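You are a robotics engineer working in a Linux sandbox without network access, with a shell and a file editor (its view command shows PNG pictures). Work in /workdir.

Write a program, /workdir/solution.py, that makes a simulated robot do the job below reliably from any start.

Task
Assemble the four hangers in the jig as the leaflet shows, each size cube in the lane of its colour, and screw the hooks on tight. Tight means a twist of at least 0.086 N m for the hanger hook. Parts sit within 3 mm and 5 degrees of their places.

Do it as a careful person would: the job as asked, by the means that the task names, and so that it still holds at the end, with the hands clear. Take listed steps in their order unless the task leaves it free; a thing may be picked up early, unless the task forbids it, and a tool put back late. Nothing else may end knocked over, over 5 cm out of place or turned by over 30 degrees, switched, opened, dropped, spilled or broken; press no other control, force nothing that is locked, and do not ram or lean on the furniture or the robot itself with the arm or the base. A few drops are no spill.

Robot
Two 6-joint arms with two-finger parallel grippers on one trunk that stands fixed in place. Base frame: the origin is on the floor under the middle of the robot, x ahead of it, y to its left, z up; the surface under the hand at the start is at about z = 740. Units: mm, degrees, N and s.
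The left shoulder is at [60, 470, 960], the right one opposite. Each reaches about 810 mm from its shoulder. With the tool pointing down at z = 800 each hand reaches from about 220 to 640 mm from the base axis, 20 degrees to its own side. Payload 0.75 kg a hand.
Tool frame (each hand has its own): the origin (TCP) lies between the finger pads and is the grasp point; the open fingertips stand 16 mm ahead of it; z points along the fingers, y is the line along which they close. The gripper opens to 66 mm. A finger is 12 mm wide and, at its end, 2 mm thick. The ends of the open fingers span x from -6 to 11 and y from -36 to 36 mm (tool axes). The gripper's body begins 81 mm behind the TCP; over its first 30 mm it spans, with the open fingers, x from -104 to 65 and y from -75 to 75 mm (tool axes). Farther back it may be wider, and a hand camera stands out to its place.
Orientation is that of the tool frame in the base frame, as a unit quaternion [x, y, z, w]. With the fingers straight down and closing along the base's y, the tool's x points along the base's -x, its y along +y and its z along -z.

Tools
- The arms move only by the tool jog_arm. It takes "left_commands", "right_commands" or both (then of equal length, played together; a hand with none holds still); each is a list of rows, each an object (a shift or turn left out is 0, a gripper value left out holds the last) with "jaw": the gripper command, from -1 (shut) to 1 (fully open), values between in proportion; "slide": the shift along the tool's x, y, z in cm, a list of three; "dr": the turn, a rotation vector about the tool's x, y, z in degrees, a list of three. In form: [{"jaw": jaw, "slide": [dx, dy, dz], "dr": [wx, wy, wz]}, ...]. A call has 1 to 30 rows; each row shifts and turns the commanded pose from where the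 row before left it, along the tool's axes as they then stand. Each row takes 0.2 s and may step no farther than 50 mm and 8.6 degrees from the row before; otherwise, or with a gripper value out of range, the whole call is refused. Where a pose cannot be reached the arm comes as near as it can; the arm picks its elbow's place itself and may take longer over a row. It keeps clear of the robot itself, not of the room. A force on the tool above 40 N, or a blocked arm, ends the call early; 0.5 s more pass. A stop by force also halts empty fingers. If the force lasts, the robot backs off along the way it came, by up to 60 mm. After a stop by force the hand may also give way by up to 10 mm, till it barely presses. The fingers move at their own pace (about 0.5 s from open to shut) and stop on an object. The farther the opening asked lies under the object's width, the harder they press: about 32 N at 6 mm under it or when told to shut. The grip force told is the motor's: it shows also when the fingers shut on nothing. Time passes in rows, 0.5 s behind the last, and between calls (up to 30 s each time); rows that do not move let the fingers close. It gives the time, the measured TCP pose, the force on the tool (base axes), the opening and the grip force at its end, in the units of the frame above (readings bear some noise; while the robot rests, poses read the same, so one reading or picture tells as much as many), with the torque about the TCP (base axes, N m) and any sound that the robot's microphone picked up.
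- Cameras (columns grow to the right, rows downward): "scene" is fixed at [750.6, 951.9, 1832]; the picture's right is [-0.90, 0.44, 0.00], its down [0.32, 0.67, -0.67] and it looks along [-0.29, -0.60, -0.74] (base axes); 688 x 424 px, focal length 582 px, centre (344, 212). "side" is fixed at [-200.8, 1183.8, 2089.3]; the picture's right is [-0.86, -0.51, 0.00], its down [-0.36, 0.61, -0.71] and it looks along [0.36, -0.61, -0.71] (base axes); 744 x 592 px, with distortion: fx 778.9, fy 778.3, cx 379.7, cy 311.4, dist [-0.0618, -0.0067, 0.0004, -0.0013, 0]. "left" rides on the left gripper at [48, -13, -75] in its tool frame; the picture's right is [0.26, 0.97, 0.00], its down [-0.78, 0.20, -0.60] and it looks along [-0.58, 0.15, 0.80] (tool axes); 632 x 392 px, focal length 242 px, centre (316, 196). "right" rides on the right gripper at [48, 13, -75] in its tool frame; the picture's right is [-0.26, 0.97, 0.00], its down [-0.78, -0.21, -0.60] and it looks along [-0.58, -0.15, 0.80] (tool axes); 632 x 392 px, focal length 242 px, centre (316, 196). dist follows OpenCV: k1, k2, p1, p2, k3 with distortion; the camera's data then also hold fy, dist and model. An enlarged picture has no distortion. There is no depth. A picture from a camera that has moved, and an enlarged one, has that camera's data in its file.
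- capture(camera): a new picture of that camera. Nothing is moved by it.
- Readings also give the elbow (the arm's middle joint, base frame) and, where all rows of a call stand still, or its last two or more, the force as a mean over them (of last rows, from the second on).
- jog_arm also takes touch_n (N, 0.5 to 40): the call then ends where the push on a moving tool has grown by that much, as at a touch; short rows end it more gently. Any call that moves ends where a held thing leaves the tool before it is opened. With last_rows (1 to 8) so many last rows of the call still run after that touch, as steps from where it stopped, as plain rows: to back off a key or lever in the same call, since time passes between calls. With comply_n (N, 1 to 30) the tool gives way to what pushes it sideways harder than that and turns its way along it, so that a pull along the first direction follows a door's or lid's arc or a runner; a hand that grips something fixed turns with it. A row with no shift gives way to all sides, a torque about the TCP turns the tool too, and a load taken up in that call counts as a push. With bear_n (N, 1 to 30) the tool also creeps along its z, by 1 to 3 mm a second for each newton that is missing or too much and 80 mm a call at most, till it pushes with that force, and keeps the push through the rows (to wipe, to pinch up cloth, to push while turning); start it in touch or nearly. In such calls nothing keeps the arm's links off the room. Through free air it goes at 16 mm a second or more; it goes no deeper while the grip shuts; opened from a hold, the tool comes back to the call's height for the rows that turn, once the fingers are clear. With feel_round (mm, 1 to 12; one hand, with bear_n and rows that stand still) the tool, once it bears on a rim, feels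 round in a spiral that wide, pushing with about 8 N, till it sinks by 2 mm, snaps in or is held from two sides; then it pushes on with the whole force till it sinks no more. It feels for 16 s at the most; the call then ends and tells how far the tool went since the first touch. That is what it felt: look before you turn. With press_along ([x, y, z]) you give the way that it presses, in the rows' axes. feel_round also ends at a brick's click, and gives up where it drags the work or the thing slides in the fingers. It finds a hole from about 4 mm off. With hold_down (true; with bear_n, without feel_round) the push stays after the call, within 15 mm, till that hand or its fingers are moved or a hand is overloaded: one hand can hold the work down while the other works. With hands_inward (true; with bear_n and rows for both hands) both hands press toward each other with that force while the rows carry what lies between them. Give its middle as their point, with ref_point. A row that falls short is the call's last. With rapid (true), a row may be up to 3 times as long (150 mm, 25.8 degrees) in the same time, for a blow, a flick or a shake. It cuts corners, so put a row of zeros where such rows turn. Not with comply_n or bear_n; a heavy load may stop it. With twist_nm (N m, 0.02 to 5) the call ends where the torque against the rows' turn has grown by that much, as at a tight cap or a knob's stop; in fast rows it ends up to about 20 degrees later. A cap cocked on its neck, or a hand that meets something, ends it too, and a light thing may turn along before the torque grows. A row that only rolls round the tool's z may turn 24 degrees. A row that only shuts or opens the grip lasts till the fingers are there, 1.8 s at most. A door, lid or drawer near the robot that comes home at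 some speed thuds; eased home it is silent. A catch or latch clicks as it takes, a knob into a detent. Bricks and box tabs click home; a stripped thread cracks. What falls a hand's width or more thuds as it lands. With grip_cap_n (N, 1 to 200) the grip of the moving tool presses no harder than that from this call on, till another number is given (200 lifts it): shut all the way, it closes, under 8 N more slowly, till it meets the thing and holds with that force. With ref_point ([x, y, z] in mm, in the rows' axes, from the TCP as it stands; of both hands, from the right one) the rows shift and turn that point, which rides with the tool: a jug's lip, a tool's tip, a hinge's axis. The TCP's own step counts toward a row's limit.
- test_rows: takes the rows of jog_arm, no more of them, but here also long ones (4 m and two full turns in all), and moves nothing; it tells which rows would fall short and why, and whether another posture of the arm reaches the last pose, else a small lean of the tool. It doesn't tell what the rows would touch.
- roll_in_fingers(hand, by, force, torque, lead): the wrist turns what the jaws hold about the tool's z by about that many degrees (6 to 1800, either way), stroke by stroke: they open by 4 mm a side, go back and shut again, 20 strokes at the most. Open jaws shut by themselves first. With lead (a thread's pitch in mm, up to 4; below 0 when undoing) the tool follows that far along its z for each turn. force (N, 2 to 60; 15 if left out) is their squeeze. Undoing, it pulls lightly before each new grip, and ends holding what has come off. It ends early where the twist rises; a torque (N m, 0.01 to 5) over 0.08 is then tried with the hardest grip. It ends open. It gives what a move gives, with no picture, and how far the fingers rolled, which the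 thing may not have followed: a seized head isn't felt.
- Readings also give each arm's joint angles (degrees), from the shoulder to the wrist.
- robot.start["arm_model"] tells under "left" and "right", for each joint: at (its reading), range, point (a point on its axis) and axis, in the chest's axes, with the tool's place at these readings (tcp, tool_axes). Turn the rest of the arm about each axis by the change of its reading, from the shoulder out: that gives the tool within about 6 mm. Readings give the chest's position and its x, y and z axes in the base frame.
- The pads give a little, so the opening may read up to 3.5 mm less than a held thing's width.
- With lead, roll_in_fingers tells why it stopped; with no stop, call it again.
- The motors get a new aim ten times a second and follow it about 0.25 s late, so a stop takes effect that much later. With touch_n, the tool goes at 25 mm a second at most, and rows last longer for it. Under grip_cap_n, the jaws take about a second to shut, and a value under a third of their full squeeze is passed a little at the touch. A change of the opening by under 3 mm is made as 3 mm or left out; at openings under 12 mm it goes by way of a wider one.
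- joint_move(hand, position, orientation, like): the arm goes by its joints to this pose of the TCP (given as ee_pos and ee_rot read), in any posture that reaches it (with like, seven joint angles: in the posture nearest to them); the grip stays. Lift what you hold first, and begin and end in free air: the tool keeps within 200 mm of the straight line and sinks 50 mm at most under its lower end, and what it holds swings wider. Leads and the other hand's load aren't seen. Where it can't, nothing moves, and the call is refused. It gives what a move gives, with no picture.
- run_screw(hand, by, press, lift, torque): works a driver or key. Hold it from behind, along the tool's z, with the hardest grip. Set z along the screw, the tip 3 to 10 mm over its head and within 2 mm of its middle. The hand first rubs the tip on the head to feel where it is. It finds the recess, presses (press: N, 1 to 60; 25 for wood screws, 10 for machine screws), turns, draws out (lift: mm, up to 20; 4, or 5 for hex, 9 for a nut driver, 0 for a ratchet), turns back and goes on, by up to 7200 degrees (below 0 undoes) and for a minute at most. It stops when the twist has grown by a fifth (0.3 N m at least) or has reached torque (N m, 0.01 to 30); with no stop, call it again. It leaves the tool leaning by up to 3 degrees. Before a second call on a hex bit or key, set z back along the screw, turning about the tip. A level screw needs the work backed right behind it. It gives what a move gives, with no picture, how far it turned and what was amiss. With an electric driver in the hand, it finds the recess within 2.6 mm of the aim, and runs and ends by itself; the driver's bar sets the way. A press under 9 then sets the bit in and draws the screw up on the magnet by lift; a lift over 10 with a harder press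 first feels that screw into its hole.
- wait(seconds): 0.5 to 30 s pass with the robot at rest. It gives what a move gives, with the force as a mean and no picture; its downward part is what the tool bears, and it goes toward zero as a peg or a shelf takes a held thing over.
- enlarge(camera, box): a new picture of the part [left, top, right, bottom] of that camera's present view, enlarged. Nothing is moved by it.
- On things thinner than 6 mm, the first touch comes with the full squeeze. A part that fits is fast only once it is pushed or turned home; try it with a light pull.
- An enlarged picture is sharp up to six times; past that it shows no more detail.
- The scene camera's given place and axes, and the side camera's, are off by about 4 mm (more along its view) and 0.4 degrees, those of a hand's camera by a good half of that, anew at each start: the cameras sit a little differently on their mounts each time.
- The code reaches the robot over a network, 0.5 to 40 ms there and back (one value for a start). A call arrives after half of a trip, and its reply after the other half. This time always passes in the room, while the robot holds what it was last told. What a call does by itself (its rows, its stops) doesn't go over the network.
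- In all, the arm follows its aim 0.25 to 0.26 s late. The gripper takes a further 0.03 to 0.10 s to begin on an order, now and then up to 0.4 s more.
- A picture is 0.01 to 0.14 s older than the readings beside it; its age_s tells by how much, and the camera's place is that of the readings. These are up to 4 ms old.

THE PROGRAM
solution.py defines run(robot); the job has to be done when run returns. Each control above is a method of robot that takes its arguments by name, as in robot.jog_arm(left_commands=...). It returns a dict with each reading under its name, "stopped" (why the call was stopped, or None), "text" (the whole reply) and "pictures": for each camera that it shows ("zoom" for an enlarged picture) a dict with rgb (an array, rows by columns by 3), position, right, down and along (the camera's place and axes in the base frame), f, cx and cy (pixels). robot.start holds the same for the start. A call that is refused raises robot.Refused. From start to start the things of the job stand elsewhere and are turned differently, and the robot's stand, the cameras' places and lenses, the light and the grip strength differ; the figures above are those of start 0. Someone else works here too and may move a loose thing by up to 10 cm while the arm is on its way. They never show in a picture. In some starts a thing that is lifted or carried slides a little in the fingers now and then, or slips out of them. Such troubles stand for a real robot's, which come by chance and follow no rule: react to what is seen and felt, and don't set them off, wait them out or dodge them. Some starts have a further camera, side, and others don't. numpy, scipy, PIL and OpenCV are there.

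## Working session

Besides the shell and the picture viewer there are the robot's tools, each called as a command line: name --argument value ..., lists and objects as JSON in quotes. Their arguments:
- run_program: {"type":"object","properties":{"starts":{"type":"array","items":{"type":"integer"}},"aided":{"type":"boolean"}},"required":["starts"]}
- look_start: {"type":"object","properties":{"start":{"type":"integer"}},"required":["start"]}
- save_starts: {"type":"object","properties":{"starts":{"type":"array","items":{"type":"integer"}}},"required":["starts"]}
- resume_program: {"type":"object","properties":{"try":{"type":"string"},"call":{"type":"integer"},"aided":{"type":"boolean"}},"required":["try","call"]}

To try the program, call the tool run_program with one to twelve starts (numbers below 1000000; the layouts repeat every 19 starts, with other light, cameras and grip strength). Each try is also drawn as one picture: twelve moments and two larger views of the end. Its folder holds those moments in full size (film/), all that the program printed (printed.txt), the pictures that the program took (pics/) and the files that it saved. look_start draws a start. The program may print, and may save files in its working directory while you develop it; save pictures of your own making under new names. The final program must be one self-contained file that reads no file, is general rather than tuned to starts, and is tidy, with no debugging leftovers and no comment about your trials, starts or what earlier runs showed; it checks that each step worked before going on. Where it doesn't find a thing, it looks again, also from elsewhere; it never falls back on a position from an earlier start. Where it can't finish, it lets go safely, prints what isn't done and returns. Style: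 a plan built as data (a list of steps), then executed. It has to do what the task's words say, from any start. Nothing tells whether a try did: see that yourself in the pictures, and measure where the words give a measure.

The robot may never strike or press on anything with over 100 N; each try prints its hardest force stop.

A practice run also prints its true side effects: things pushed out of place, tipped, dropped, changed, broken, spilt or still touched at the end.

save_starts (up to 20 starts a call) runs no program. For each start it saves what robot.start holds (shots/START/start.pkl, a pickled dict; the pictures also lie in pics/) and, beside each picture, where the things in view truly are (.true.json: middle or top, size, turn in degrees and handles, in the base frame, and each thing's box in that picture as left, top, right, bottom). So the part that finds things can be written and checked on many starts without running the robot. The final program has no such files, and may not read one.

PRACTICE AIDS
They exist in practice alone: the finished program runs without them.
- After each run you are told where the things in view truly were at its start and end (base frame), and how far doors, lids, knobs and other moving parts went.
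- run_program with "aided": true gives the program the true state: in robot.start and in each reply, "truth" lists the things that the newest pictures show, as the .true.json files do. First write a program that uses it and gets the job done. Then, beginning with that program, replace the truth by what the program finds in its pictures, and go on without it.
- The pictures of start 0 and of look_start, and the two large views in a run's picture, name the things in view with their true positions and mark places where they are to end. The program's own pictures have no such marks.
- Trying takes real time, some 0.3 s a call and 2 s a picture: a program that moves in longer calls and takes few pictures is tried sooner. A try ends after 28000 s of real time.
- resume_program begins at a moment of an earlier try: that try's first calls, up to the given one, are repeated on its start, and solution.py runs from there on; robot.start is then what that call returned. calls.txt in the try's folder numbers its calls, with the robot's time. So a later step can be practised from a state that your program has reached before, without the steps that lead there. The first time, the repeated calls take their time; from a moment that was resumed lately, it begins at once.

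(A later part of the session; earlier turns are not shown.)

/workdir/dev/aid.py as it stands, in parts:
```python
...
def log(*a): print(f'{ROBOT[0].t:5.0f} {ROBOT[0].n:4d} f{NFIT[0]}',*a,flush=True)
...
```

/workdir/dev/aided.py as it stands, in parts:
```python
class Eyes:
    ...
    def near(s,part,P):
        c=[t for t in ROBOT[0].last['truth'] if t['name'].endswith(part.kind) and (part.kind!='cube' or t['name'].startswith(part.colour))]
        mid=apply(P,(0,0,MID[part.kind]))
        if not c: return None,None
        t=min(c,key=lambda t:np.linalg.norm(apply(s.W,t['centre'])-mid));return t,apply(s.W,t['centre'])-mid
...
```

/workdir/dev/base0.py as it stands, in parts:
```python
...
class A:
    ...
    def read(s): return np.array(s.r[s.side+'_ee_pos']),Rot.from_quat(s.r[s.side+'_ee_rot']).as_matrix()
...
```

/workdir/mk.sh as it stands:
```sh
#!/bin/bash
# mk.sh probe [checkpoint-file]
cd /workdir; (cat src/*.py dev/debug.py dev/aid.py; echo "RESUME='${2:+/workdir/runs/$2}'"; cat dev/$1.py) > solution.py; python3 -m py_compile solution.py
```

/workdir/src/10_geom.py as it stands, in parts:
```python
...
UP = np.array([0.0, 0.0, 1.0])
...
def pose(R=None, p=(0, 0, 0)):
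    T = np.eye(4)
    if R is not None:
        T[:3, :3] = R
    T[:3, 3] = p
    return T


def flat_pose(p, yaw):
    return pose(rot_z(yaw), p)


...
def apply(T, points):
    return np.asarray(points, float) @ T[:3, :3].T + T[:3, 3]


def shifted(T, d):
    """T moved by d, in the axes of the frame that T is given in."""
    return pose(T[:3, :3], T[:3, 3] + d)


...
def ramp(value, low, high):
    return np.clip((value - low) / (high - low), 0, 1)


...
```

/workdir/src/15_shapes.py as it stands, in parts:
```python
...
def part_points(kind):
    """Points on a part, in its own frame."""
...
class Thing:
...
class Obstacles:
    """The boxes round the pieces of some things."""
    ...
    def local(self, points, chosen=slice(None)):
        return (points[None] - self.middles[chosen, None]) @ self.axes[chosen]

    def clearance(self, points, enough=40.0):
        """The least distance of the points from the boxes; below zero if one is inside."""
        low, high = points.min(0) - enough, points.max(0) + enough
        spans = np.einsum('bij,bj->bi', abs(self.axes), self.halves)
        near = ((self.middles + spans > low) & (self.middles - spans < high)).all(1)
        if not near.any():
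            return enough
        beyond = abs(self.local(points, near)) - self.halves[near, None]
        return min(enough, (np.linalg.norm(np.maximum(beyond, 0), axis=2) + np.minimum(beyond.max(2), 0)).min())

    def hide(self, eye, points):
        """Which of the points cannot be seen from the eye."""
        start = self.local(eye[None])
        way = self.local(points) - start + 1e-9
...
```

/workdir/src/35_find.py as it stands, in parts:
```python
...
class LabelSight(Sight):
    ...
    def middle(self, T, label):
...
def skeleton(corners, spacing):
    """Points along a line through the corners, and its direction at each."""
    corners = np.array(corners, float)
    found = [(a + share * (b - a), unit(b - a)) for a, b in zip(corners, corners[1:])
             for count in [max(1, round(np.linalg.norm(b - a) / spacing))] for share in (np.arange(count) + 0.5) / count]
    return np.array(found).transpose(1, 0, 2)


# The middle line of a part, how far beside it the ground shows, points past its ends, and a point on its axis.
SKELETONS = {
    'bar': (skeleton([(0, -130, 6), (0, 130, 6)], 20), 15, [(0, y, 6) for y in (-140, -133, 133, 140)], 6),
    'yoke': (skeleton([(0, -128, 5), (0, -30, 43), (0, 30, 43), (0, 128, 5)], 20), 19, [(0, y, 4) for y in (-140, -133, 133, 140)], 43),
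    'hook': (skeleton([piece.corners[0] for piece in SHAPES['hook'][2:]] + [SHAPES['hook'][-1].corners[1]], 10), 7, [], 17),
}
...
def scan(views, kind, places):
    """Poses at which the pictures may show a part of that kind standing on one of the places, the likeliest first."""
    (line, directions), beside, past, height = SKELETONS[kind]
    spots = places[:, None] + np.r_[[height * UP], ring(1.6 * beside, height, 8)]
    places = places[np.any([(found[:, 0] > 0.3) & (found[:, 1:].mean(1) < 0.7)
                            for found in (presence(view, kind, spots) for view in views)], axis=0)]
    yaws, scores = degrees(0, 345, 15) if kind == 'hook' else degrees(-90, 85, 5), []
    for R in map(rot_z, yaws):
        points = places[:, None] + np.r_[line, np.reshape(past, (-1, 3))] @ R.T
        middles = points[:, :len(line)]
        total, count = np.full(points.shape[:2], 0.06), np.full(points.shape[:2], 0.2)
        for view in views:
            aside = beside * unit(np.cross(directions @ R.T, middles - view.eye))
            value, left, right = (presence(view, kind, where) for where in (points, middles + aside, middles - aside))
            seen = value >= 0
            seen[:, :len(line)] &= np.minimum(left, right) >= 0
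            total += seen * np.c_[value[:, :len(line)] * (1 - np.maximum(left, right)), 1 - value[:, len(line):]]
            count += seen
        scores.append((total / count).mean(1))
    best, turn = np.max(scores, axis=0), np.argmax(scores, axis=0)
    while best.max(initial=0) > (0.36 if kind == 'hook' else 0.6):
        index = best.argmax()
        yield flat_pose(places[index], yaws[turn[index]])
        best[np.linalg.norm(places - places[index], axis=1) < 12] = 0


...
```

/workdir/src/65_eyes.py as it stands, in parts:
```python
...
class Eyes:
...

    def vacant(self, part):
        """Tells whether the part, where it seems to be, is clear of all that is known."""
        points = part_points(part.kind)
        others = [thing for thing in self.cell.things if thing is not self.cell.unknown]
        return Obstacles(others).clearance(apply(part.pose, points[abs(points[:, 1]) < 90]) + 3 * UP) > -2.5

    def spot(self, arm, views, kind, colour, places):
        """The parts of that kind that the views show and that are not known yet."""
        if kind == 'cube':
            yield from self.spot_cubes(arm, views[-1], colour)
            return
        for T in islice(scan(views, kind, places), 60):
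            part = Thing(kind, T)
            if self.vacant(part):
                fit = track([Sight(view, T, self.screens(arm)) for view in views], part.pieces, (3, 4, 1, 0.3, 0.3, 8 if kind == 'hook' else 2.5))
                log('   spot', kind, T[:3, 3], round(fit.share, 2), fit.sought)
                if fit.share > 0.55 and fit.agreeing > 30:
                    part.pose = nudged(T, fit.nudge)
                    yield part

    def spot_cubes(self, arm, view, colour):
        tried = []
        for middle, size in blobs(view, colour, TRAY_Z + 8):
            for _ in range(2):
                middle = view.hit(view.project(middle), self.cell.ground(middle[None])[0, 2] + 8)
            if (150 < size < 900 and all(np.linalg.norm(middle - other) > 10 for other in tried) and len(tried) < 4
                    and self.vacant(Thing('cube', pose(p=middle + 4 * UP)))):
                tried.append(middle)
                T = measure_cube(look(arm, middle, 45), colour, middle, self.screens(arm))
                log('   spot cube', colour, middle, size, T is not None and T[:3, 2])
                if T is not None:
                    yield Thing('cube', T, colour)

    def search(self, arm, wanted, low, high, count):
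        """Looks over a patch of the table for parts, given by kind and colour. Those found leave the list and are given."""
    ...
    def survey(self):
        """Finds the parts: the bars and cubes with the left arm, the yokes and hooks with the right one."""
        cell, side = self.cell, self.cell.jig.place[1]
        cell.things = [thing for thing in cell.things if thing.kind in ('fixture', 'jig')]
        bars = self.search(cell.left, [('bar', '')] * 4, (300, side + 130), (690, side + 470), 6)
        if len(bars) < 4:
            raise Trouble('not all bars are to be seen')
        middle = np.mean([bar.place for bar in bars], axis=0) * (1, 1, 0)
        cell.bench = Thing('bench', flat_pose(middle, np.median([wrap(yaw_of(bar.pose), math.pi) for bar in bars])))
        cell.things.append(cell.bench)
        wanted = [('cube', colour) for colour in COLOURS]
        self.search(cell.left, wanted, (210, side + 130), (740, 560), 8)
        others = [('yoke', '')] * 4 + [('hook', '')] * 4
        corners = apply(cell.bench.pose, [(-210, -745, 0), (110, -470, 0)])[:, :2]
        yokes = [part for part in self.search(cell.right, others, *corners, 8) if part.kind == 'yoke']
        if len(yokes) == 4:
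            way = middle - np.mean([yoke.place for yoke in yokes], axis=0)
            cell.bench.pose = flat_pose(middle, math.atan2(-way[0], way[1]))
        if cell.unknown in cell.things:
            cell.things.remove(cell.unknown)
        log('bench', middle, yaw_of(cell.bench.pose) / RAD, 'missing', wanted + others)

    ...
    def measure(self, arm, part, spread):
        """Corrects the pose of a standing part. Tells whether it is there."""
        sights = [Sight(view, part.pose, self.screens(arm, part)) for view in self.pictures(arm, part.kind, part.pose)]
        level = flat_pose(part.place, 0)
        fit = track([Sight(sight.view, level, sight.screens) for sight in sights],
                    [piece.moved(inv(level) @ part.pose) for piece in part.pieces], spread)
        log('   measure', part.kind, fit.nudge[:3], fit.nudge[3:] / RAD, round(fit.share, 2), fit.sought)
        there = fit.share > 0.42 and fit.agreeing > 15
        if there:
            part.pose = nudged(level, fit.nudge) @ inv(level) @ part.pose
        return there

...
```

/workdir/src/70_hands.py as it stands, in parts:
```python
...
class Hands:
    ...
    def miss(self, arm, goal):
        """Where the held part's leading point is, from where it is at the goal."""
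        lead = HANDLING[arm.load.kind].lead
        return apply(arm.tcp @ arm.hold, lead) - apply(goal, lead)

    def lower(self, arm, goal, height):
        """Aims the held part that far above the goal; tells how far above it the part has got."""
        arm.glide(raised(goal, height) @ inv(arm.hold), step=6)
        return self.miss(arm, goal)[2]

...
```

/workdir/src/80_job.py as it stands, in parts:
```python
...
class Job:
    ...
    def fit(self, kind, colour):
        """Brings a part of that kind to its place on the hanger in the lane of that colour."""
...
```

```bash
cd /workdir; cat src/70_hands.py src/80_job.py dev/debug.py dev/aid.py dev/full.py dev/lib.py
```

```text
# ---------------------------------------------------------------- handling

FORK, TIGHT = 5.0, 0.27         # the jaws' opening on a hook's wire; the twist to which hooks are done up


class Hands:
    """Takes, sets down and screws on parts."""

    def __init__(self, cell, eyes):
        self.cell, self.eyes = cell, eyes

    def come_to(self, arm, T, opening, hover):
        self.cell.make_room(arm)
        arm.jaws(opening)
        self.cell.travel(arm, arm.posture(backed(T, hover)))

    def close_in(self, arm, T):
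        arm.glide(backed(T, 12), learn=0.5)
        arm.settle(T, 0.7, TIP)

    def withdraw(self, arm, distance):
        arm.glide(backed(arm.tcp, distance), rest=1)

    def take(self, leg, part):
        """Takes the part and lifts it, if it still is where the leg expects it."""
        arm, how = leg.arm, HANDLING[part.kind]
        part.pose = leg.start
        self.come_to(arm, part.pose @ leg.grip, how.opening, how.hover)
        for doubt in (3, 1.2):
            if not self.eyes.measure(arm, part, (doubt, doubt, 0.7, 0.2, 0.2, doubt * (0.5 if part.kind in ('bar', 'yoke') else 1.5))):
                self.withdraw(arm, 30)
                self.eyes.lose(arm, part)
                raise Trouble(f'the {part.kind} has been moved')
            T = part.pose @ leg.grip
            if doubt > 2:
                arm.glide(backed(T, 14), learn=0.5, rest=1)
        arm.settle(T, 0.7, TIP)
        arm.jaws(0)
        if abs(arm.opening - how.width + 1) > 2.2:
            found = arm.opening
            arm.jaws(how.opening)
            self.withdraw(arm, how.hover)
            raise Trouble(f'the jaws shut to {found:.0f} mm, not on the {part.kind}')
        arm.load, arm.hold = part, inv(T) @ part.pose
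        arm.hold[:3, 3] += (arm.tcp[:3, :3].T @ (T[:3, 3] - arm.tcp[:3, 3])) * (1, 0, 1)
        arm.glide(raised(arm.tcp, LIFT), rest=1)
        self.check(arm)

    def check(self, arm):
        """Makes sure of the held part. Tells how far it has slid and turned in the fingers since the last look."""
        part, before = arm.load, arm.hold
        if not self.eyes.check_hold(arm):
            part.pose, arm.load = arm.tcp @ arm.hold, None
            self.withdraw(arm, 30)
            self.eyes.lose(arm, part)
            raise Trouble(f'the {part.kind} has slipped out of the fingers')
        lead = pose(p=HANDLING[part.kind].lead)
        return gap(before @ lead, arm.hold @ lead)

    def miss(self, arm, goal):
        """Where the held part's leading point is, from where it is at the goal."""
        lead = HANDLING[arm.load.kind].lead
        return apply(arm.tcp @ arm.hold, lead) - apply(goal, lead)

    def lower(self, arm, goal, height):
        """Aims the held part that far above the goal; tells how far above it the part has got."""
        arm.glide(raised(goal, height) @ inv(arm.hold), step=6)
        return self.miss(arm, goal)[2]

    def thread(self, arm, goal):
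        """Feels the held part onto a stud or into a slot, by light touches at the likeliest spots. Gives the goal as felt."""
        how, depth = HANDLING[arm.load.kind], 1.8 if arm.load.kind == 'hook' else 3
        ahead = unit((goal[:3, 3] - (arm.tcp @ arm.lens)[:3, 3]) * (1, 1, 0))
        spots = area((-4, -4), (4.1, 4.1), 0.25)
        odds = (1 + (spots @ ahead / 1.2) ** 2 + (spots @ np.cross(UP, ahead) / 0.7) ** 2) ** -2

        def fitting(offsets):
            return np.exp(-(np.linalg.norm(offsets[..., :2], axis=-1) / how.play) ** 4)

        chances = fitting(spots[:, None] - spots)
        for count in range(14):
            trial = shifted(goal, spots[np.argmax(chances @ odds)])
            arm.settle(raised(trial, how.entry + 3) @ inv(arm.hold), 0.5 * how.play, apply(arm.hold, how.lead))
            tried = self.miss(arm, goal)
            height = self.lower(arm, trial, how.entry - depth - 2)
            log('   peck', count, round(height - how.entry, 1), np.array([[m @ ahead, m @ np.cross(UP, ahead)] for m in (trial[:3, 3] - goal[:3, 3], tried, self.miss(arm, goal))]).ravel(), arm.force)
            if height < how.entry - depth:
                return trial
            odds *= 1 - 0.85 * fitting(spots - (tried + self.miss(arm, goal)) / 2)
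            arm.glide(raised(trial, how.entry + 4) @ inv(arm.hold))
        raise Trouble(f'the {arm.load.kind} does not go on')

    def put(self, arm, goal, seat):
        """Sets the held part down at the goal: on the seat, which is the jig or a bar's stud, or on a bare top."""
        part, how = arm.load, HANDLING[arm.load.kind]
        entry = how.entry if seat else LIFT
        self.cell.travel(arm, arm.posture(raised(goal, entry + HEADROOM) @ inv(arm.hold)))
        self.check(arm)
        if seat:
            goal = shifted(goal, self.eyes.measure_lane(arm) if seat.kind == 'jig' else self.eyes.measure_stud(arm, seat))
            arm.glide(raised(goal, entry + 7) @ inv(arm.hold), learn=0.5, rest=1)
            self.check(arm)
            goal = self.thread(arm, goal)
            log('   after thread', self.check(arm))
        else:
            arm.settle(raised(goal, 5) @ inv(arm.hold))
        rest = THREAD if part.kind == 'hook' else 0
        for height in np.arange(entry - 16, rest + 2, -12):
            self.lower(arm, goal, height)
        height = self.lower(arm, goal, rest - 2) - rest
        log('   down', round(height, 1), arm.force)
        if height > 2.5:
            raise Trouble(f'the {part.kind} stops {height:.0f} mm short of its place')
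        arm.glide(arm.tcp)
        arm.jaws(how.opening)
        arm.load, part.pose = None, raised(goal, rest)
        self.withdraw(arm, how.hover)

    def swing_jig(self, arm, pivot, angle):
        """Slides the jig round a pivot, holding it by the end that is nearer to the arm."""
        jig = self.cell.jig
        end = np.sign(apply(inv(jig.pose), arm.shoulder)[1])
        goal = turned_about(jig.pose, pivot, angle)
        grips = [grip((x, 119 * end, 16), hand_axes(h, t), 4) for x in (-70, 0, 70) for h in (0, math.pi) for t in degrees(0, 40, 10)]
        room = self.cell.obstacles(arm, jig)
        G = min(grips, key=lambda G: abs(G[0, 3]) / 100 + sum(reach_cost(arm, T @ G, backed(T @ G, 50))
                                                              + squeeze_cost(room, T @ G, 46, 50) for T in (jig.pose, goal)))
        self.come_to(arm, jig.pose @ G, 46, 50)
        self.close_in(arm, jig.pose @ G)
        arm.jaws(0)
        log('   jig grip', arm.opening)
        start = arm.tcp
        arm.follow([arm.posture(turned_about(start, pivot, share * angle)) for share in eased(12)], rest=2)
        log('   jig drag', arm.force, arm.moment, gap(arm.tcp, turned_about(start, pivot, angle)))
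        arm.glide(arm.tcp)
        arm.jaws(46)
        moved = arm.tcp @ inv(start) @ jig.pose
        jig.pose = flat_pose((*moved[:2, 3], FLOOR_Z), yaw_of(moved))
        self.withdraw(arm, 50)

    def roll(self, arm, angle, **options):
        """Rolls the last joint alone. Tells whether it got there unhindered."""
        count = math.ceil(abs(angle) / (20 * RAD))
        return arm.spin([angle / count] * count, **options)

    def screw(self, arm, hook):
        """Spins the hook down, half a turn at a stroke, with the fingers as a fork on its loop, and pulls it tight."""
        top = apply(hook.pose, (0, 0, LOOP_TOP - 1))
        cost, heading, tilt = fork_stance(arm, top, self.cell.obstacles(arm, hook))
        if cost == math.inf:
            raise Trouble('there is no room to turn the hook')
        wire = hand_axes(heading, tilt).T @ hook.pose[:3, 0]
        roll = wrap(math.atan2(wire[1], wire[0]), math.pi)
        log('   fork', round(cost, 2), round(heading / RAD), round(tilt / RAD), round(roll / RAD))
        self.come_to(arm, fork_pose(top, heading, tilt, roll), 40, 35)
        log('   hook there', self.eyes.measure(arm, hook, (1, 1, 0.7, 1.5, 1.5, 4)))
        turned, twist = 0.0, 0.0
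        for stroke in range(17):
            if stroke % 4 == 0:
                sunk = min(turned / (2 * math.pi) * PITCH + 0.6, THREAD)
                arm.settle(fork_pose(apply(hook.pose, (0, 0, LOOP_TOP - sunk)), heading, tilt, roll), 0.8, TIP)
            arm.jaws(FORK)
            start = arm.q[5]
            free = self.roll(arm, math.pi / 2 - roll, twist_nm=0.12)
            twist = arm.twist
            log('   stroke', stroke, free, round(arm.q[5] / RAD), round(twist, 2), arm.opening, arm.force)
            if not free or twist > 0.12:
                twist = self.tighten(arm)
            roll += (arm.q[5] - start) * arm.sense
            turned += (arm.q[5] - start) * arm.sense
            arm.jaws(66)
            if twist > TIGHT:
                break
            if roll > math.pi / 2 - 0.1:
                self.roll(arm, -math.pi)
                roll -= math.pi
        across = arm.tcp[:3, 1]
        hook.pose = flat_pose(hook.place - THREAD * UP, math.atan2(-across[0], across[1]))
        self.withdraw(arm, 35)
        log('   turns', turned / 2 / math.pi, 'twist', twist)
        if twist <= TIGHT:
            raise Trouble('the hook does not get tight')

    def tighten(self, arm):
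        """Turns on in small steps for as long as the twist keeps rising. Gives the twist that was reached."""
        for step in range(7):
            arm.spin([7 * RAD, 0, 0])
            log('     tighten', round(arm.q[5] / RAD), round(arm.twist, 2), arm.opening)
            if arm.twist > TIGHT or step > 2 and arm.twist < 0.1:
                break
        return arm.twist


# ---------------------------------------------------------------- the job

class Job:
    """The steps that the plan is made of."""

    HEIGHTS = {'bar': 0, 'yoke': BAR_TOP, 'cube': YOKE_TOP + 8, 'hook': CUBE_TOP}

    def __init__(self, robot):
        self.cell = Cell(robot)
        self.eyes = Eyes(self.cell)
        self.hands = Hands(self.cell, self.eyes)
        self.hangers = {colour: {} for colour in COLOURS}       # the parts that are in place, by kind

    def lane(self, colour):
        return self.cell.jig.pose @ pose(p=(LANES[colour], 0, 0))

    def far_first(self, arm):
        return sorted(COLOURS, key=lambda colour: -np.linalg.norm(self.lane(colour)[:3, 3] - arm.shoulder))

    def loose(self, kind, colour):
        fitted = [part for hanger in self.hangers.values() for part in hanger.values()]
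        return [thing for thing in self.cell.things
                if thing.kind == kind and thing not in fitted and (kind != 'cube' or thing.colour == colour)]

    def bring_jig_in_reach(self):
        arm, jig = self.cell.right, self.cell.jig
        pivot = apply(jig.pose, (0, -77 * np.sign(apply(inv(jig.pose), arm.shoulder)[1]), 0))
        costs = {angle: far_lane_cost(arm, turned_about(jig.pose, pivot, angle)) + abs(angle) / (12 * RAD) + 0.8 * (angle != 0)
                 for angle in np.array([0, -8, 8, -12, 12, -16, 16, -19, 19]) * RAD}
        angle = min(costs, key=costs.get)
        log('jig costs', np.array(list(costs.values())))
        if angle:
            self.hands.swing_jig(arm, pivot, angle)
            self.eyes.measure_jig(arm)

    def stops(self, part, colour):
        """Places where the part can be set down on its way, to be taken anew."""
        cell = self.cell
        if part.kind == 'bar':
            return [self.lane(other) for other in COLOURS if other != colour and not self.hangers[other]]
        if part.kind != 'cube':
            return []
        room = Obstacles([thing for thing in cell.things if thing is not part])
        spots = [apply(cell.bench.pose, (x, y, (TRAY_Z if x > -212 else TABLE_Z) + 8))
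                 for x in (-238, -185, -145, -50, 30) for y in range(-420, 100, 40)]
        spots = [p for p in spots if room.clearance(p + np.r_[ring(8, -3), ring(17, -3)]) > 4.5]
        shared = sorted(spots, key=lambda p: max(np.linalg.norm(p - arm.shoulder) for arm in cell.arms) + 0.5 * abs(p[0] - 380))
        handy = sorted(spots, key=lambda p: np.linalg.norm(p[:2] - cell.left.shoulder[:2] - (380, -230)))
        turns = [rot_z(a) for a in degrees(0, 75, 15)]
        if part.pose[2, 2] < 0.5:
            turns += [rot_z(a) @ rot_x(90 * RAD) for a in degrees(0, 330, 30)]
        return [pose(R, p) for p in shared[:5:2] + handy[:1] for R in turns]

    def fit(self, kind, colour):
        """Brings a part of that kind to its place on the hanger in the lane of that colour."""
        hanger = self.hangers[colour]
        for _ in range(4):
            seat = hanger.get('bar', self.cell.jig)
            place = raised(seat.pose if hanger else self.lane(colour), self.HEIGHTS[kind])
            place = flat_pose(place[:3, 3], yaw_of(self.cell.jig.pose))
            goals = [place @ A for A in (spins(24) if kind == 'hook' else HANDLING[kind].alike)]
            part, leg = self.choose(self.loose(kind, colour), colour, goals)
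            log(f'{kind} {colour}: {leg.arm.side} from {leg.start[:3, 3]} to {leg.goal[:3, 3]} tilt',
                round(math.acos(-(leg.start @ leg.grip)[2, 2]) / RAD), round(math.acos(-(leg.goal @ leg.grip)[2, 2]) / RAD), 'cost', round(leg.cost, 2))
            self.hands.take(leg, part)
            self.hands.put(leg.arm, leg.goal, seat if leg.last or kind == 'bar' else None)
            if not self.eyes.measure(leg.arm, part, (1.5, 1.5, 1.5, 1.5, 1.5, 2)):
                raise Trouble('not there')
            part.pose = flat_pose((*part.place[:2], leg.goal[2, 3] + THREAD * (kind == 'hook')), yaw_of(part.pose)) if part.pose[2, 2] > 0.9 else part.pose
            if leg.last:
                hanger[kind] = part
                return
        raise Trouble(f'the {kind} does not get to its place')

    def choose(self, parts, colour, goals):
        """The part that is easiest to bring to a goal, and its first leg."""
        if not parts:
            raise Trouble('no such part is to be seen')
        options = [(part, first_leg(self.cell, part, goals)) for part in parts]
        if not any(leg and leg.cost < 4 for _, leg in options):
            options = [(part, first_leg(self.cell, part, goals, self.stops(part, colour))) for part in parts]
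        options = [option for option in options if option[1]]
        if not options:
            raise Trouble('no grip takes the part to its place')
        return min(options, key=lambda option: option[1].cost)

    def tighten(self, colour):
        self.hands.screw(self.cell.right, self.hangers[colour]['hook'])

# ---- dev only
import pickle,sys,types,os,time
def _register():
    m=types.ModuleType('<run_path>');m.__dict__.update(globals());sys.modules['<run_path>']=m
class Counting:
    def __init__(s,robot,n=0): s._r=robot;s.n=n;s.start=robot.start;s.Refused=robot.Refused;s.t=0;s.last=None
    def __getattr__(s,k):
        f=getattr(s._r,k)
        def g(**kw):
            s.n+=1;r=f(**kw);s.t=r.get('t',s.t);s.last=r;return r
        return g
class _P(pickle.Pickler):
    def persistent_id(s,o): return 'robot' if isinstance(o,Counting) else None
def checkpoint(name,obj,robot):
    _register()
    with open(f'ck_{name}.pkl','wb') as f: _P(f).dump((obj,robot.n,robot.start))
    print(f'[{name} call {robot.n} t {robot.t:.0f} cpu {time.process_time():.0f}]',flush=True)
def restore(path,robot):
    _register();R=Counting(robot)
    class U(pickle.Unpickler):
        def persistent_load(s,p): return R
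    obj,R.n,R.start=U(open(path,'rb')).load();return obj,R
np.set_printoptions(precision=2,suppress=True,linewidth=200)

ROBOT=[None];NFIT=[0]
def log(*a): print(f'{ROBOT[0].t:5.0f} {ROBOT[0].n:4d} f{NFIT[0]}',*a,flush=True)
def scene(robot,P,k=6,cam='scene'):
    c=robot.start['pictures'].get(cam)
    if c is None: return
    X=np.array(P)-c['position'];u=c['cx']+c['f']*(X@c['right'])/(X@c['along']);w=c['cy']+c['f']*(X@c['down'])/(X@c['along'])
    H,W=c['rgb'].shape[:2]
    try: robot.enlarge(camera=cam,box=[u-W/2/k,w-H/2/k,u+W/2/k,w+H/2/k])
    except Exception as e: print(e)
_track=track
def track(sights,pieces,spread,tries=48):
    f=_track(sights,pieces,spread,tries);NFIT[0]+=1
    def png(v):
        if not hasattr(v,'file'): v.file=f'v{NFIT[0]}_{id(v)%100000}.png';cv2.imwrite('fit_'+v.file,v.rgb.astype(np.uint8),[cv2.IMWRITE_PNG_COMPRESSION,1])
        return v.file
    P=lambda ps:[(p.corners,p.radius,p.paint) for p in ps]
    rec=dict(n=NFIT[0],who=sys._getframe(1).f_code.co_name,pieces=P(pieces),spread=spread,nudge=f.nudge,share=f.share,call=ROBOT[0].n,
        sights=[dict(file=png(s.view),f=s.view.f,c=s.view.centre+.5,cam=s.view.pose,fingers=(s.view.fingers.pose,P(s.view.fingers.pieces)),pose=s.pose.copy(),label=type(s)!=Sight,
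                     screens=[(t.kind,t.pose.copy(),None if t.pieces is SHAPES.get(t.kind) else P(t.pieces)) for t in s.screens]) for s in sights])
    with open('fits.pkl','ab') as o: pickle.dump(rec,o)
    return f
def steps(job):
    C=job.cell
    yield 'calibrate',C.calibrate
    yield 'survey',job.eyes.survey
    yield 'jig',job.bring_jig_in_reach
    for kind,arm in(('bar',C.left),('yoke',C.right),('cube',C.left),('hook',C.right)):
        for colour in job.far_first(arm):
            yield f'{kind}_{colour}',lambda:job.fit(kind,colour)
            if kind=='hook': yield f'screw_{colour}',lambda:job.tighten(colour)
def run(robot):
    if RESUME:
        (job,done),robot=restore(RESUME,robot);ROBOT[0]=robot
    else: robot=ROBOT[0]=Counting(robot);job=Job(robot);done=[]
    for name,act in steps(job):
        if name in done: continue
        for attempt in range(3):
            try: act();break
            except Trouble as e:
                log('TROUBLE',name,e)
                if 'moved' not in str(e) and 'slipped' not in str(e) or attempt==2: scene(robot,job.cell.jig.place,3);return
        done.append(name);checkpoint(name,(job,done),robot)
    for A in job.cell.arms: job.cell.park(A)
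import glob,pickle,json,sys,time,os
from PIL import Image
for _f in sorted(glob.glob('/workdir/src/*.py')): exec(compile(open(_f).read(),_f,'exec'))
np.set_printoptions(precision=2,suppress=True,linewidth=180)
def loadpic(p):
    c=json.load(open(p[:-4]+'.json'));c['rgb']=np.array(Image.open(p).convert('RGB'));return c
def overlay(view,items,scale=1,gamma=1):
    im=cv2.resize((255*(view.rgb[...,::-1]/255)**gamma).astype(np.uint8),None,fx=scale,fy=scale,interpolation=cv2.INTER_CUBIC)
    for it in items:
        pieces,T=it[:2];col=it[2] if len(it)>2 else (255,0,255)
        P,n,o=outline(view,pieces,T,5/scale);P=P[~Obstacles([view.fingers]).hide(view.eye,apply(T,P))]
        for p in view.project(apply(T,P)): cv2.circle(im,tuple(np.round((p+.5)*scale-.5).astype(int)),0 if scale<2 else 1,col,-1)
    return im
def sheet(ims,out,cols=3):
    ims=list(ims);h=max(i.shape[0] for i in ims);w=max(i.shape[1] for i in ims)
    S=np.zeros((h*((len(ims)+cols-1)//cols),w*cols,3),np.uint8)
    for k,i in enumerate(ims): S[k//cols*h:k//cols*h+i.shape[0],k%cols*w:k%cols*w+i.shape[1]]=i
    cv2.imwrite(out,S)
def view_of(s):
    return View(dict(rgb=s['rgb'],f=s['f'],cx=s['c'][0],cy=s['c'][1]),s['pose'],np.eye(4),Thing('f',s['tcp'],pieces=finger_pieces(s['opening']+(1.5 if 1<s['opening']<17 else 0))))
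def shots(run): return pickle.load(open(f'/workdir/runs/{run}/shots.pkl','rb'))
def rectify(v,T,xs,ys,res=.5):
    X,Y=np.meshgrid(np.arange(*xs,res),np.arange(*ys,res));P=apply(T,np.stack([X,Y,0*X],-1))
    im=sample(v.rgb,v.project(P));im[v.depth(P)<10]=0;return im[::-1,:,::-1].astype(np.uint8).copy()
def ticks(im,xs,ys,res,step=10):
    H=im.shape[0]
    for x in range(int(math.ceil(xs[0]/step))*step,int(xs[1]),step):
        for y in range(int(math.ceil(ys[0]/step))*step,int(ys[1]),step):
            p=(int(round((x-xs[0])/res)),H-1-int(round((y-ys[0])/res)));cv2.circle(im,p,1,(255,0,255) if x%50 or y%50 else (255,255,0),-1)
            if x%50==0 and y%50==0: cv2.putText(im,f'{x},{y}',(p[0]+2,p[1]-2),0,.35,(255,0,0),1)
    return im
def shape_fit(sets,make,p0,names=None,spread=(3,1,3,3,4,3),rounds=3,show=True):
    """sets: list of (list of sights, H) ; make(p)->pieces. Joint fit of shape parameters and one nudge per set."""
    p=np.array(p0,float)
    for it in range(rounds):
        rowsA=[];rowsb=[];xs=[];info=[]
        for k,(sights,H) in enumerate(sets):
            pcs=[q.moved(H) for q in make(p)];f=track(sights,pcs,spread);xs.append(f.nudge);info.append(f)
            for s in sights:
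                v=s.view;T=nudged(s.pose,f.nudge)
                P,n,pa=outline(v,pcs,T,3);ok=~Obstacles([v.fingers,*s.screens]).hide(v.eye,apply(T,P));P,n,pa=P[ok],n[ok],pa[ok]
                if len(P)<5: continue
                px=v.project(apply(T,P));per=v.f/v.depth(apply(T,P))
                off,st=steps_across(v,px,n,pa,np.maximum(.6*per,2.5));j=np.argmax(st*np.exp(-.5*(off/np.maximum(.3*per,1)[:,None])**2),1)
                off=off[np.arange(len(j)),j];st=st[np.arange(len(j)),j]
                J=slopes(lambda y:(v.project(apply(nudged(s.pose,y),P))*n).sum(1),f.nudge)
                Jp=np.zeros((len(P),len(p)))
                for a in range(len(p)):
                    q=p.copy();q[a]+=.1;P2,n2,pa2=outline(v,[u.moved(H) for u in make(q)],T,.7);px2=v.project(apply(T,P2))
                    d=np.linalg.norm(px[:,None]-px2[None],axis=2)+100*(n@n2.T<.8)+100*(pa[:,None]!=pa2[None]);m=d.argmin(1)
                    Jp[:,a]=((px2[m]-px)*n).sum(1)/.1*(d.min(1)<8)
                w=np.sqrt(st/(1+(off/np.maximum(.15*per,.7))**2))/.7
                A=np.zeros((len(P),len(p)+6*len(sets)));A[:,:len(p)]=Jp;A[:,len(p)+6*k:len(p)+6*k+6]=J
                rowsA.append(A*w[:,None]);rowsb.append(off*w)
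        sp=np.r_[np.ones(len(p)),np.tile(np.array(spread)*[1,1,1,RAD,RAD,RAD],len(sets))]/2
        A=np.vstack(rowsA+[np.diag(1/sp)]);b=np.r_[np.concatenate(rowsb),np.r_[p0-p,-np.concatenate(xs)]/sp]
        d=np.linalg.lstsq(A,b,rcond=None)[0];p=p+d[:len(p)];sd=np.sqrt(np.diag(np.linalg.inv(A.T@A)))[:len(p)]*2
        if show: print(it,p,'+-',sd,'rms',np.sqrt(np.mean((b-A@d)**2)).round(2))
    for f in info: print('   ',f.nudge[:3],f.nudge[3:]/RAD,round(f.share,2))
    return p,info
def held_set(ss):
    return [Sight(view_of(s),s['tcp']@pose(p=(2.5,0,11))) for s in ss],inv(pose(p=(2.5,0,11)))@ss[0]['hold']
def fits(run):
    out={}
    with open(f'/workdir/runs/{run}/fits.pkl','rb') as f:
        while True:
            try: r=pickle.load(f)
            except EOFError: return out
            r['run']=run;out[r['n']]=r
def unfold(r):
    P=lambda ps:[Piece(*p) for p in ps];S=[]
    for s in r['sights']:
        v=View(dict(rgb=cv2.imread(f"/workdir/runs/{r['run']}/fit_{s['file']}"),f=s['f'],cx=s['c'][0],cy=s['c'][1]),s['cam'],np.eye(4),Thing('f',s['fingers'][0],pieces=P(s['fingers'][1])))
        S.append((LabelSight if s['label'] else Sight)(v,s['pose'],[Thing(k,T,pieces=p and P(p)) for k,T,p in s['screens']]))
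    return S,P(r['pieces']),r['spread']
def draw(s,pcs,x,text='',before=True):
    v=s.view;im=v.rgb[...,::-1].astype(np.uint8).copy()
    for y,col in ((0*x,(255,200,0)),(x,(255,0,255)))[0 if before else 1:]:
        T=nudged(s.pose,y);P=apply(T,outline(v,pcs,T,5)[0])
        if len(P):
            for p in v.project(P[~Obstacles([v.fingers,*s.screens]).hide(v.eye,P)]): cv2.circle(im,tuple(np.round(p).astype(int)),1,col,-1)
    cv2.putText(im,text,(4,385),0,.6,(0,255,255),2);return im
def show(run,ns,out='/tmp/s.png',cols=3,most=2,redo=False):
    F=fits(run);ims=[]
    for n in ns:
        r=F[n];S,pcs,sp=unfold(r);x,sh=r['nudge'],r['share']
        if redo: f=track(S,pcs,sp);x,sh=f.nudge,f.share
        ims+=[draw(s,pcs,x,f"{n} {r['who']} {sh:.2f}") for s in [s for s in S if type(s)==Sight][:most]]
    sheet(ims,out,cols)
def load_ck(path):
    import types
    m=types.ModuleType('<run_path>');m.__dict__.update(globals());sys.modules['<run_path>']=m
    class U(pickle.Unpickler):
        def persistent_load(s,p): return None
    (job,done),n,start=U(open('/workdir/runs/'+path,'rb')).load();return job
```

```bash
cd /workdir; python3 - <<'E'
import re
def sub(f,a,b):
    s=open(f).read();assert s.count(a)==1,(f,a,s.count(a));open(f,'w').write(s.replace(a,b))
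sub('src/15_shapes.py','''    def clearance(self, points, enough=40.0):
        """The least distance of the points from the boxes; below zero if one is inside."""
''','''    def distances(self, points, enough=40.0):
        """How far each point is from the nearest box; below zero if it is inside."""
''')
sub('src/15_shapes.py','''        if not near.any():
            return enough
        beyond = abs(self.local(points, near)) - self.halves[near, None]
        return min(enough, (np.linalg.norm(np.maximum(beyond, 0), axis=2) + np.minimum(beyond.max(2), 0)).min())
''','''        beyond = abs(self.local(points, near)) - self.halves[near, None]
        return (np.linalg.norm(np.maximum(beyond, 0), axis=2) + np.minimum(beyond.max(2), 0)).min(0, initial=enough)

    def clearance(self, points, enough=40.0):
        return self.distances(points, enough).min()
''')
sub('src/35_find.py','''# The middle line of a part, how far beside it the ground shows, points past its ends, and a point on its axis.
SKELETONS = {
    'bar': (skeleton([(0, -130, 6), (0, 130, 6)], 20), 15, [(0, y, 6) for y in (-140, -133, 133, 140)], 6),
    'yoke': (skeleton([(0, -128, 5), (0, -30, 43), (0, 30, 43), (0, 128, 5)], 20), 19, [(0, y, 4) for y in (-140, -133, 133, 140)], 43),
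''','''# The middle line of a part, how far beside it the ground shows, points just within and past its ends, and a point on its axis.
ENDS = [(0, y, 10) for y in (-116, 116, -134, 134)]
SKELETONS = {
    'bar': (skeleton([(0, -110, 6), (0, 110, 6)], 20), 15, ENDS, 6),
    'yoke': (skeleton([(0, -110, 12), (0, -30, 43), (0, 30, 43), (0, 110, 12)], 20), 19, ENDS, 43),
''')
sub('src/35_find.py','''    (line, directions), beside, past, height = SKELETONS[kind]''','''    (line, directions), beside, ends, height = SKELETONS[kind]''')
sub('src/35_find.py','np.reshape(past, (-1, 3))','np.reshape(ends, (-1, 3))')
sub('src/35_find.py','''            total += seen * np.c_[value[:, :len(line)] * (1 - np.maximum(left, right)), 1 - value[:, len(line):]]
            count += seen
        scores.append((total / count).mean(1))
''','''            total += seen * np.c_[value[:, :len(line)] * (1 - np.maximum(left, right)), value[:, len(line):][:, :2],
                                  1 - value[:, len(line) + 2:]]
            count += seen
        along, at_ends = np.split(total / count, [len(line)], axis=1)
        scores.append(along.mean(1) * ramp(at_ends, 0.2, 0.55).prod(1))
''')
sub('src/35_find.py',"0.36 if kind == 'hook' else 0.6","0.36 if kind == 'hook' else 0.5")
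sub('src/65_eyes.py','''    def vacant(self, part):
        """Tells whether the part, where it seems to be, is clear of all that is known."""
        points = part_points(part.kind)
        others = [thing for thing in self.cell.things if thing is not self.cell.unknown]
        return Obstacles(others).clearance(apply(part.pose, points[abs(points[:, 1]) < 90]) + 3 * UP) > -2.5
''','''    def vacant(self, points):
        """Which of the points are clear of all that is known."""
        return Obstacles([thing for thing in self.cell.things if thing is not self.cell.unknown]).distances(points) > 3
''')
sub('src/65_eyes.py','''            yield from self.spot_cubes(arm, views[-1], colour)
            return
        for T in islice(scan(views, kind, places), 60):
            part = Thing(kind, T)
            if self.vacant(part):
''','''            yield from self.spot_cubes(arm, views[-1], colour, places)
            return
        (line, _), _, _, height = SKELETONS[kind]
        for T in islice(scan(views, kind, places[self.vacant(places + height * UP)]), 12):
            part = Thing(kind, T)
            if self.vacant(apply(T, line[abs(line[:, 1]) < 85])).all():
''')
sub('src/65_eyes.py','''    def spot_cubes(self, arm, view, colour):''','''    def spot_cubes(self, arm, view, colour, places):''')
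sub('src/65_eyes.py','''                    and self.vacant(Thing('cube', pose(p=middle + 4 * UP)))):''','''                    and np.linalg.norm(places - middle, axis=1).min() < 15 and self.vacant(middle[None] + 9 * UP)[0]):''')
sub('src/65_eyes.py','''        others = [('yoke', '')] * 4 + [('hook', '')] * 4
        corners = apply(cell.bench.pose, [(-210, -745, 0), (110, -470, 0)])[:, :2]
        yokes = [part for part in self.search(cell.right, others, *corners, 8) if part.kind == 'yoke']
        if len(yokes) == 4:
            way = middle - np.mean([yoke.place for yoke in yokes], axis=0)
            cell.bench.pose = flat_pose(middle, math.atan2(-way[0], way[1]))
''','''        others = [('yoke', '')] * 4
        yokes = self.search(cell.right, others, *apply(cell.bench.pose, [(-110, -735, 0), (110, -480, 0)])[:, :2], 8)
        if len(yokes) == 4:
            way = middle - np.mean([yoke.place for yoke in yokes], axis=0)
            cell.bench.pose = flat_pose(middle, math.atan2(-way[0], way[1]))
        others += [('hook', '')] * 4
        self.search(cell.right, others, *apply(cell.bench.pose, [(-210, -745, 0), (-110, -470, 0)])[:, :2], 8)
''')
sub('src/65_eyes.py',"there = fit.share > 0.42 and","there = fit.share > 0.5 and")
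sub('src/70_hands.py','''                return trial
''','''                return shifted(goal, self.miss(arm, goal) * (1, 1, 0))
''')
sub('src/70_hands.py','''        height = self.lower(arm, goal, rest - 2) - rest
        log('   down', round(height, 1), arm.force)
        if height > 2.5:
''','''        for push in (2, 5, 9):
            height = self.lower(arm, goal, rest - push) - rest
            log('   down', round(height, 1), self.miss(arm, goal), arm.force)
            if height < 1.5:
                break
        if height > 2.5:
''')
E
./mk.sh full 020_start7/ck_calibrate.pkl; tail -3 runs/020_start7/calls.txt; ls runs
```

```text
98 170.0 s jog_arm
99 172.4 s jog_arm
100 172.4 s enlarge
002_start8
003_start17
004_start17
005_start22
005_start3
006_start3
007_start22
007_start3
008_start3
009_start22
009_start3
010_start22
010_start3
011_start7
012_start7
013_start7
014_start7
015_start7
016_start7
017_start7
018_start7
019_start10
019_start13
020_start0
020_start7
021_start0
022_start0
```

resume_program --try "020_start7" --call 39 --aided true

```text
start 7: the program ran to its end; ended at 447 s after 318 calls; force stops 0; side effects: none; picture: runs/023_start7/film.png
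truly, at the start (base frame, mm): hanger jig middle [415.0, -70.0, 771.0], turned -90.0 degrees; hanger bar middle [385.0, 233.0, 799.0], turned -90.0 degrees; hanger yoke middle [385.0, -373.0, 781.0], turned -90.0 degrees; red size cube middle [276.0, 255.0, 760.0], turned -94.0 degrees; hanger bar middle [440.0, 233.0, 799.0], turned -90.0 degrees; hanger yoke middle [440.0, -373.0, 781.0], turned -90.0 degrees; yellow size cube middle [370.0, 386.0, 748.0], turned 120.0 degrees; hanger bar middle [495.0, 233.0, 799.0], turned -90.0 degrees; hanger yoke middle [495.0, -373.0, 781.0], turned -90.0 degrees; green size cube middle [353.0, 234.0, 760.0], turned 39.0 degrees; hanger bar middle [550.0, 233.0, 799.0], turned -90.0 degrees; hanger yoke middle [550.0, -373.0, 781.0], turned -90.0 degrees; blue size cube middle [237.0, 162.0, 748.0], turned 9.0 degrees; hanger hook middle [305.0, -275.0, 789.0], turned 0.0 degrees; hanger hook middle [305.0, -343.0, 789.0], turned 0.0 degrees; hanger hook middle [305.0, -411.0, 789.0], turned 0.0 degrees
truly, at the end (base frame, mm): hanger jig middle [415.0, -70.0, 771.0], turned -90.0 degrees; hanger bar middle [310.0, -69.0, 813.0], turned 90.0 degrees; hanger yoke middle [450.0, -71.0, 807.0], turned -90.0 degrees; red size cube middle [276.0, 255.0, 760.0], turned -94.0 degrees; hanger bar middle [379.0, -70.0, 813.0], turned 90.0 degrees; hanger yoke middle [380.0, -70.0, 807.0], turned -90.0 degrees; yellow size cube middle [370.0, 386.0, 748.0], turned 120.0 degrees; hanger bar middle [520.0, -71.0, 813.0], turned -90.0 degrees; hanger yoke middle [520.0, -71.0, 807.0], turned -90.0 degrees; green size cube middle [353.0, 234.0, 760.0], turned 39.0 degrees; hanger bar middle [450.0, -71.0, 813.0], turned -90.0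 degrees; hanger yoke middle [550.0, -373.0, 781.0], turned -90.0 degrees; blue size cube middle [237.0, 162.0, 748.0], turned 9.0 degrees; hanger hook middle [305.0, -275.0, 789.0], turned 0.0 degrees; hanger hook middle [305.0, -343.0, 789.0], turned 0.0 degrees; hanger hook middle [305.0, -411.0, 789.0], turned 0.0 degrees
  0.    0.66  0.08 -0.31  1.54] [1.  0.3 0.7]
  359  267 f69    hold yoke [0.21 0.28 0.19] [ 0.22 -0.01  0.04] 0.75 297 13.0
  359  267 f69    after thread (np.float64(0.33969901325518576), np.float64(0.003838336762705689))
  364  271 f69    down 0.4 [0.92 0.01 0.43] [1.8 2.2 3. ]
  368  276 f70    measure yoke [ 6.78  0.48 -2.76] [-0.97 -4.32 -0.68] 0.68 452
[yoke_blue call 276 t 368 cpu 36]
  368  276 f70 yoke green: right from [ 388.91 -374.3   752.11] to [459.81 -73.56 778.2 ] tilt 0 0 cost 1.5
  373  280 f71    measure yoke [ 0.31 -1.14 -0.46] [ 0.02 -0.15 -0.14] 0.81 419
  376  283 f72    measure yoke [-0.02  0.16 -0.5 ] [0.03 0.01 0.02] 0.83 446
  380  289 f73    hold yoke [-0.29 -0.32  0.47] [-0.84 -0.28 -0.04] 0.85 289 13.0
  386  292 f74    hold yoke [ 0.08  0.3  -0.42] [0.32 0.56 0.11] 0.77 287 13.0
  391  296 f75    stud [ 1.62  0.14 -0.45] [-1.41  0.79  0.  ] 0.84 102 2
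  393  299 f76    hold yoke [ 0.12 -0.19  0.14] [-0.   -0.3  -0.18] 0.79 289 13.0
  399  306 f76    peck 0 -4.6 [ 0.    0.   -0.28  0.43 -0.85  0.73] [0.3 0.4 0.5]
  399  308 f77    hold yoke [-0.07  0.14  0.19] [0.26 0.34 0.11] 0.79 286 13.0
  399  308 f77    after thread (np.float64(0.2846579027476226), np.float64(0.0077119084273081975))
  404  312 f77    down -0.3 [ 0.36  0.29 -0.3 ] [1.7 1.7 0.7]
  408  317 f78    measure yoke [1.03 0.31 0.12] [ 0.4  -0.36 -0.05] 0.68 392
[yoke_green call 317 t 408 cpu 39]
  408  317 f78 yoke yellow: right from [ 444.15 -375.56  751.55] to [388.6 -73.6 778.2] tilt 0 0 cost 1.5
  413  321 f79    measure yoke [ 0.24 -0.76 -0.16] [ 0.08 -0.04 -0.21] 0.83 415
  416  324 f80    measure yoke [-0.08  0.3  -0.64] [ 0.13  0.09 -0.  ] 0.84 439
  422  333 f81    hold yoke [-0.88 -0.19  1.13] [-0.56 -0.38  0.2 ] 0.84 287 13.0
  429  336 f82    hold yoke [ 0.66  0.04 -0.87] [ 0.4   0.55 -0.04] 0.78 294 13.0
  434  340 f83    stud [ 0.89 -1.7  -0.78] [-1.12  0.76  0.  ] 0.87 92 2
  436  343 f84    hold yoke [ 0.29  0.06 -0.2 ] [0.57 0.87 0.25] 0.76 297 13.0
  438  345 f84    peck 0 -5.8 [ 0.    0.   -0.14 -0.16 -0.27 -0.04] [ 0.5 -0.2  0.4]
  438  347 f85    hold yoke [ 0.04 -0.46 -0.34] [ 0.02 -0.27 -0.13] 0.69 466 13.0
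  438  347 f85    after thread (np.float64(0.5888769267015804), np.float64(0.0052239766769718796))
  443  351 f85    down -0.2 [ 1.35  0.18 -0.23] [-0.5  0.4  3.2]
  447  356 f86    measure yoke [ 1.19  0.87 -0.72] [ 0.91 -0.19  0.27] 0.66 415
[yoke_yellow call 356 t 447 cpu 42]
  447  356 f86 TROUBLE yoke_red no such part is to be seen
```

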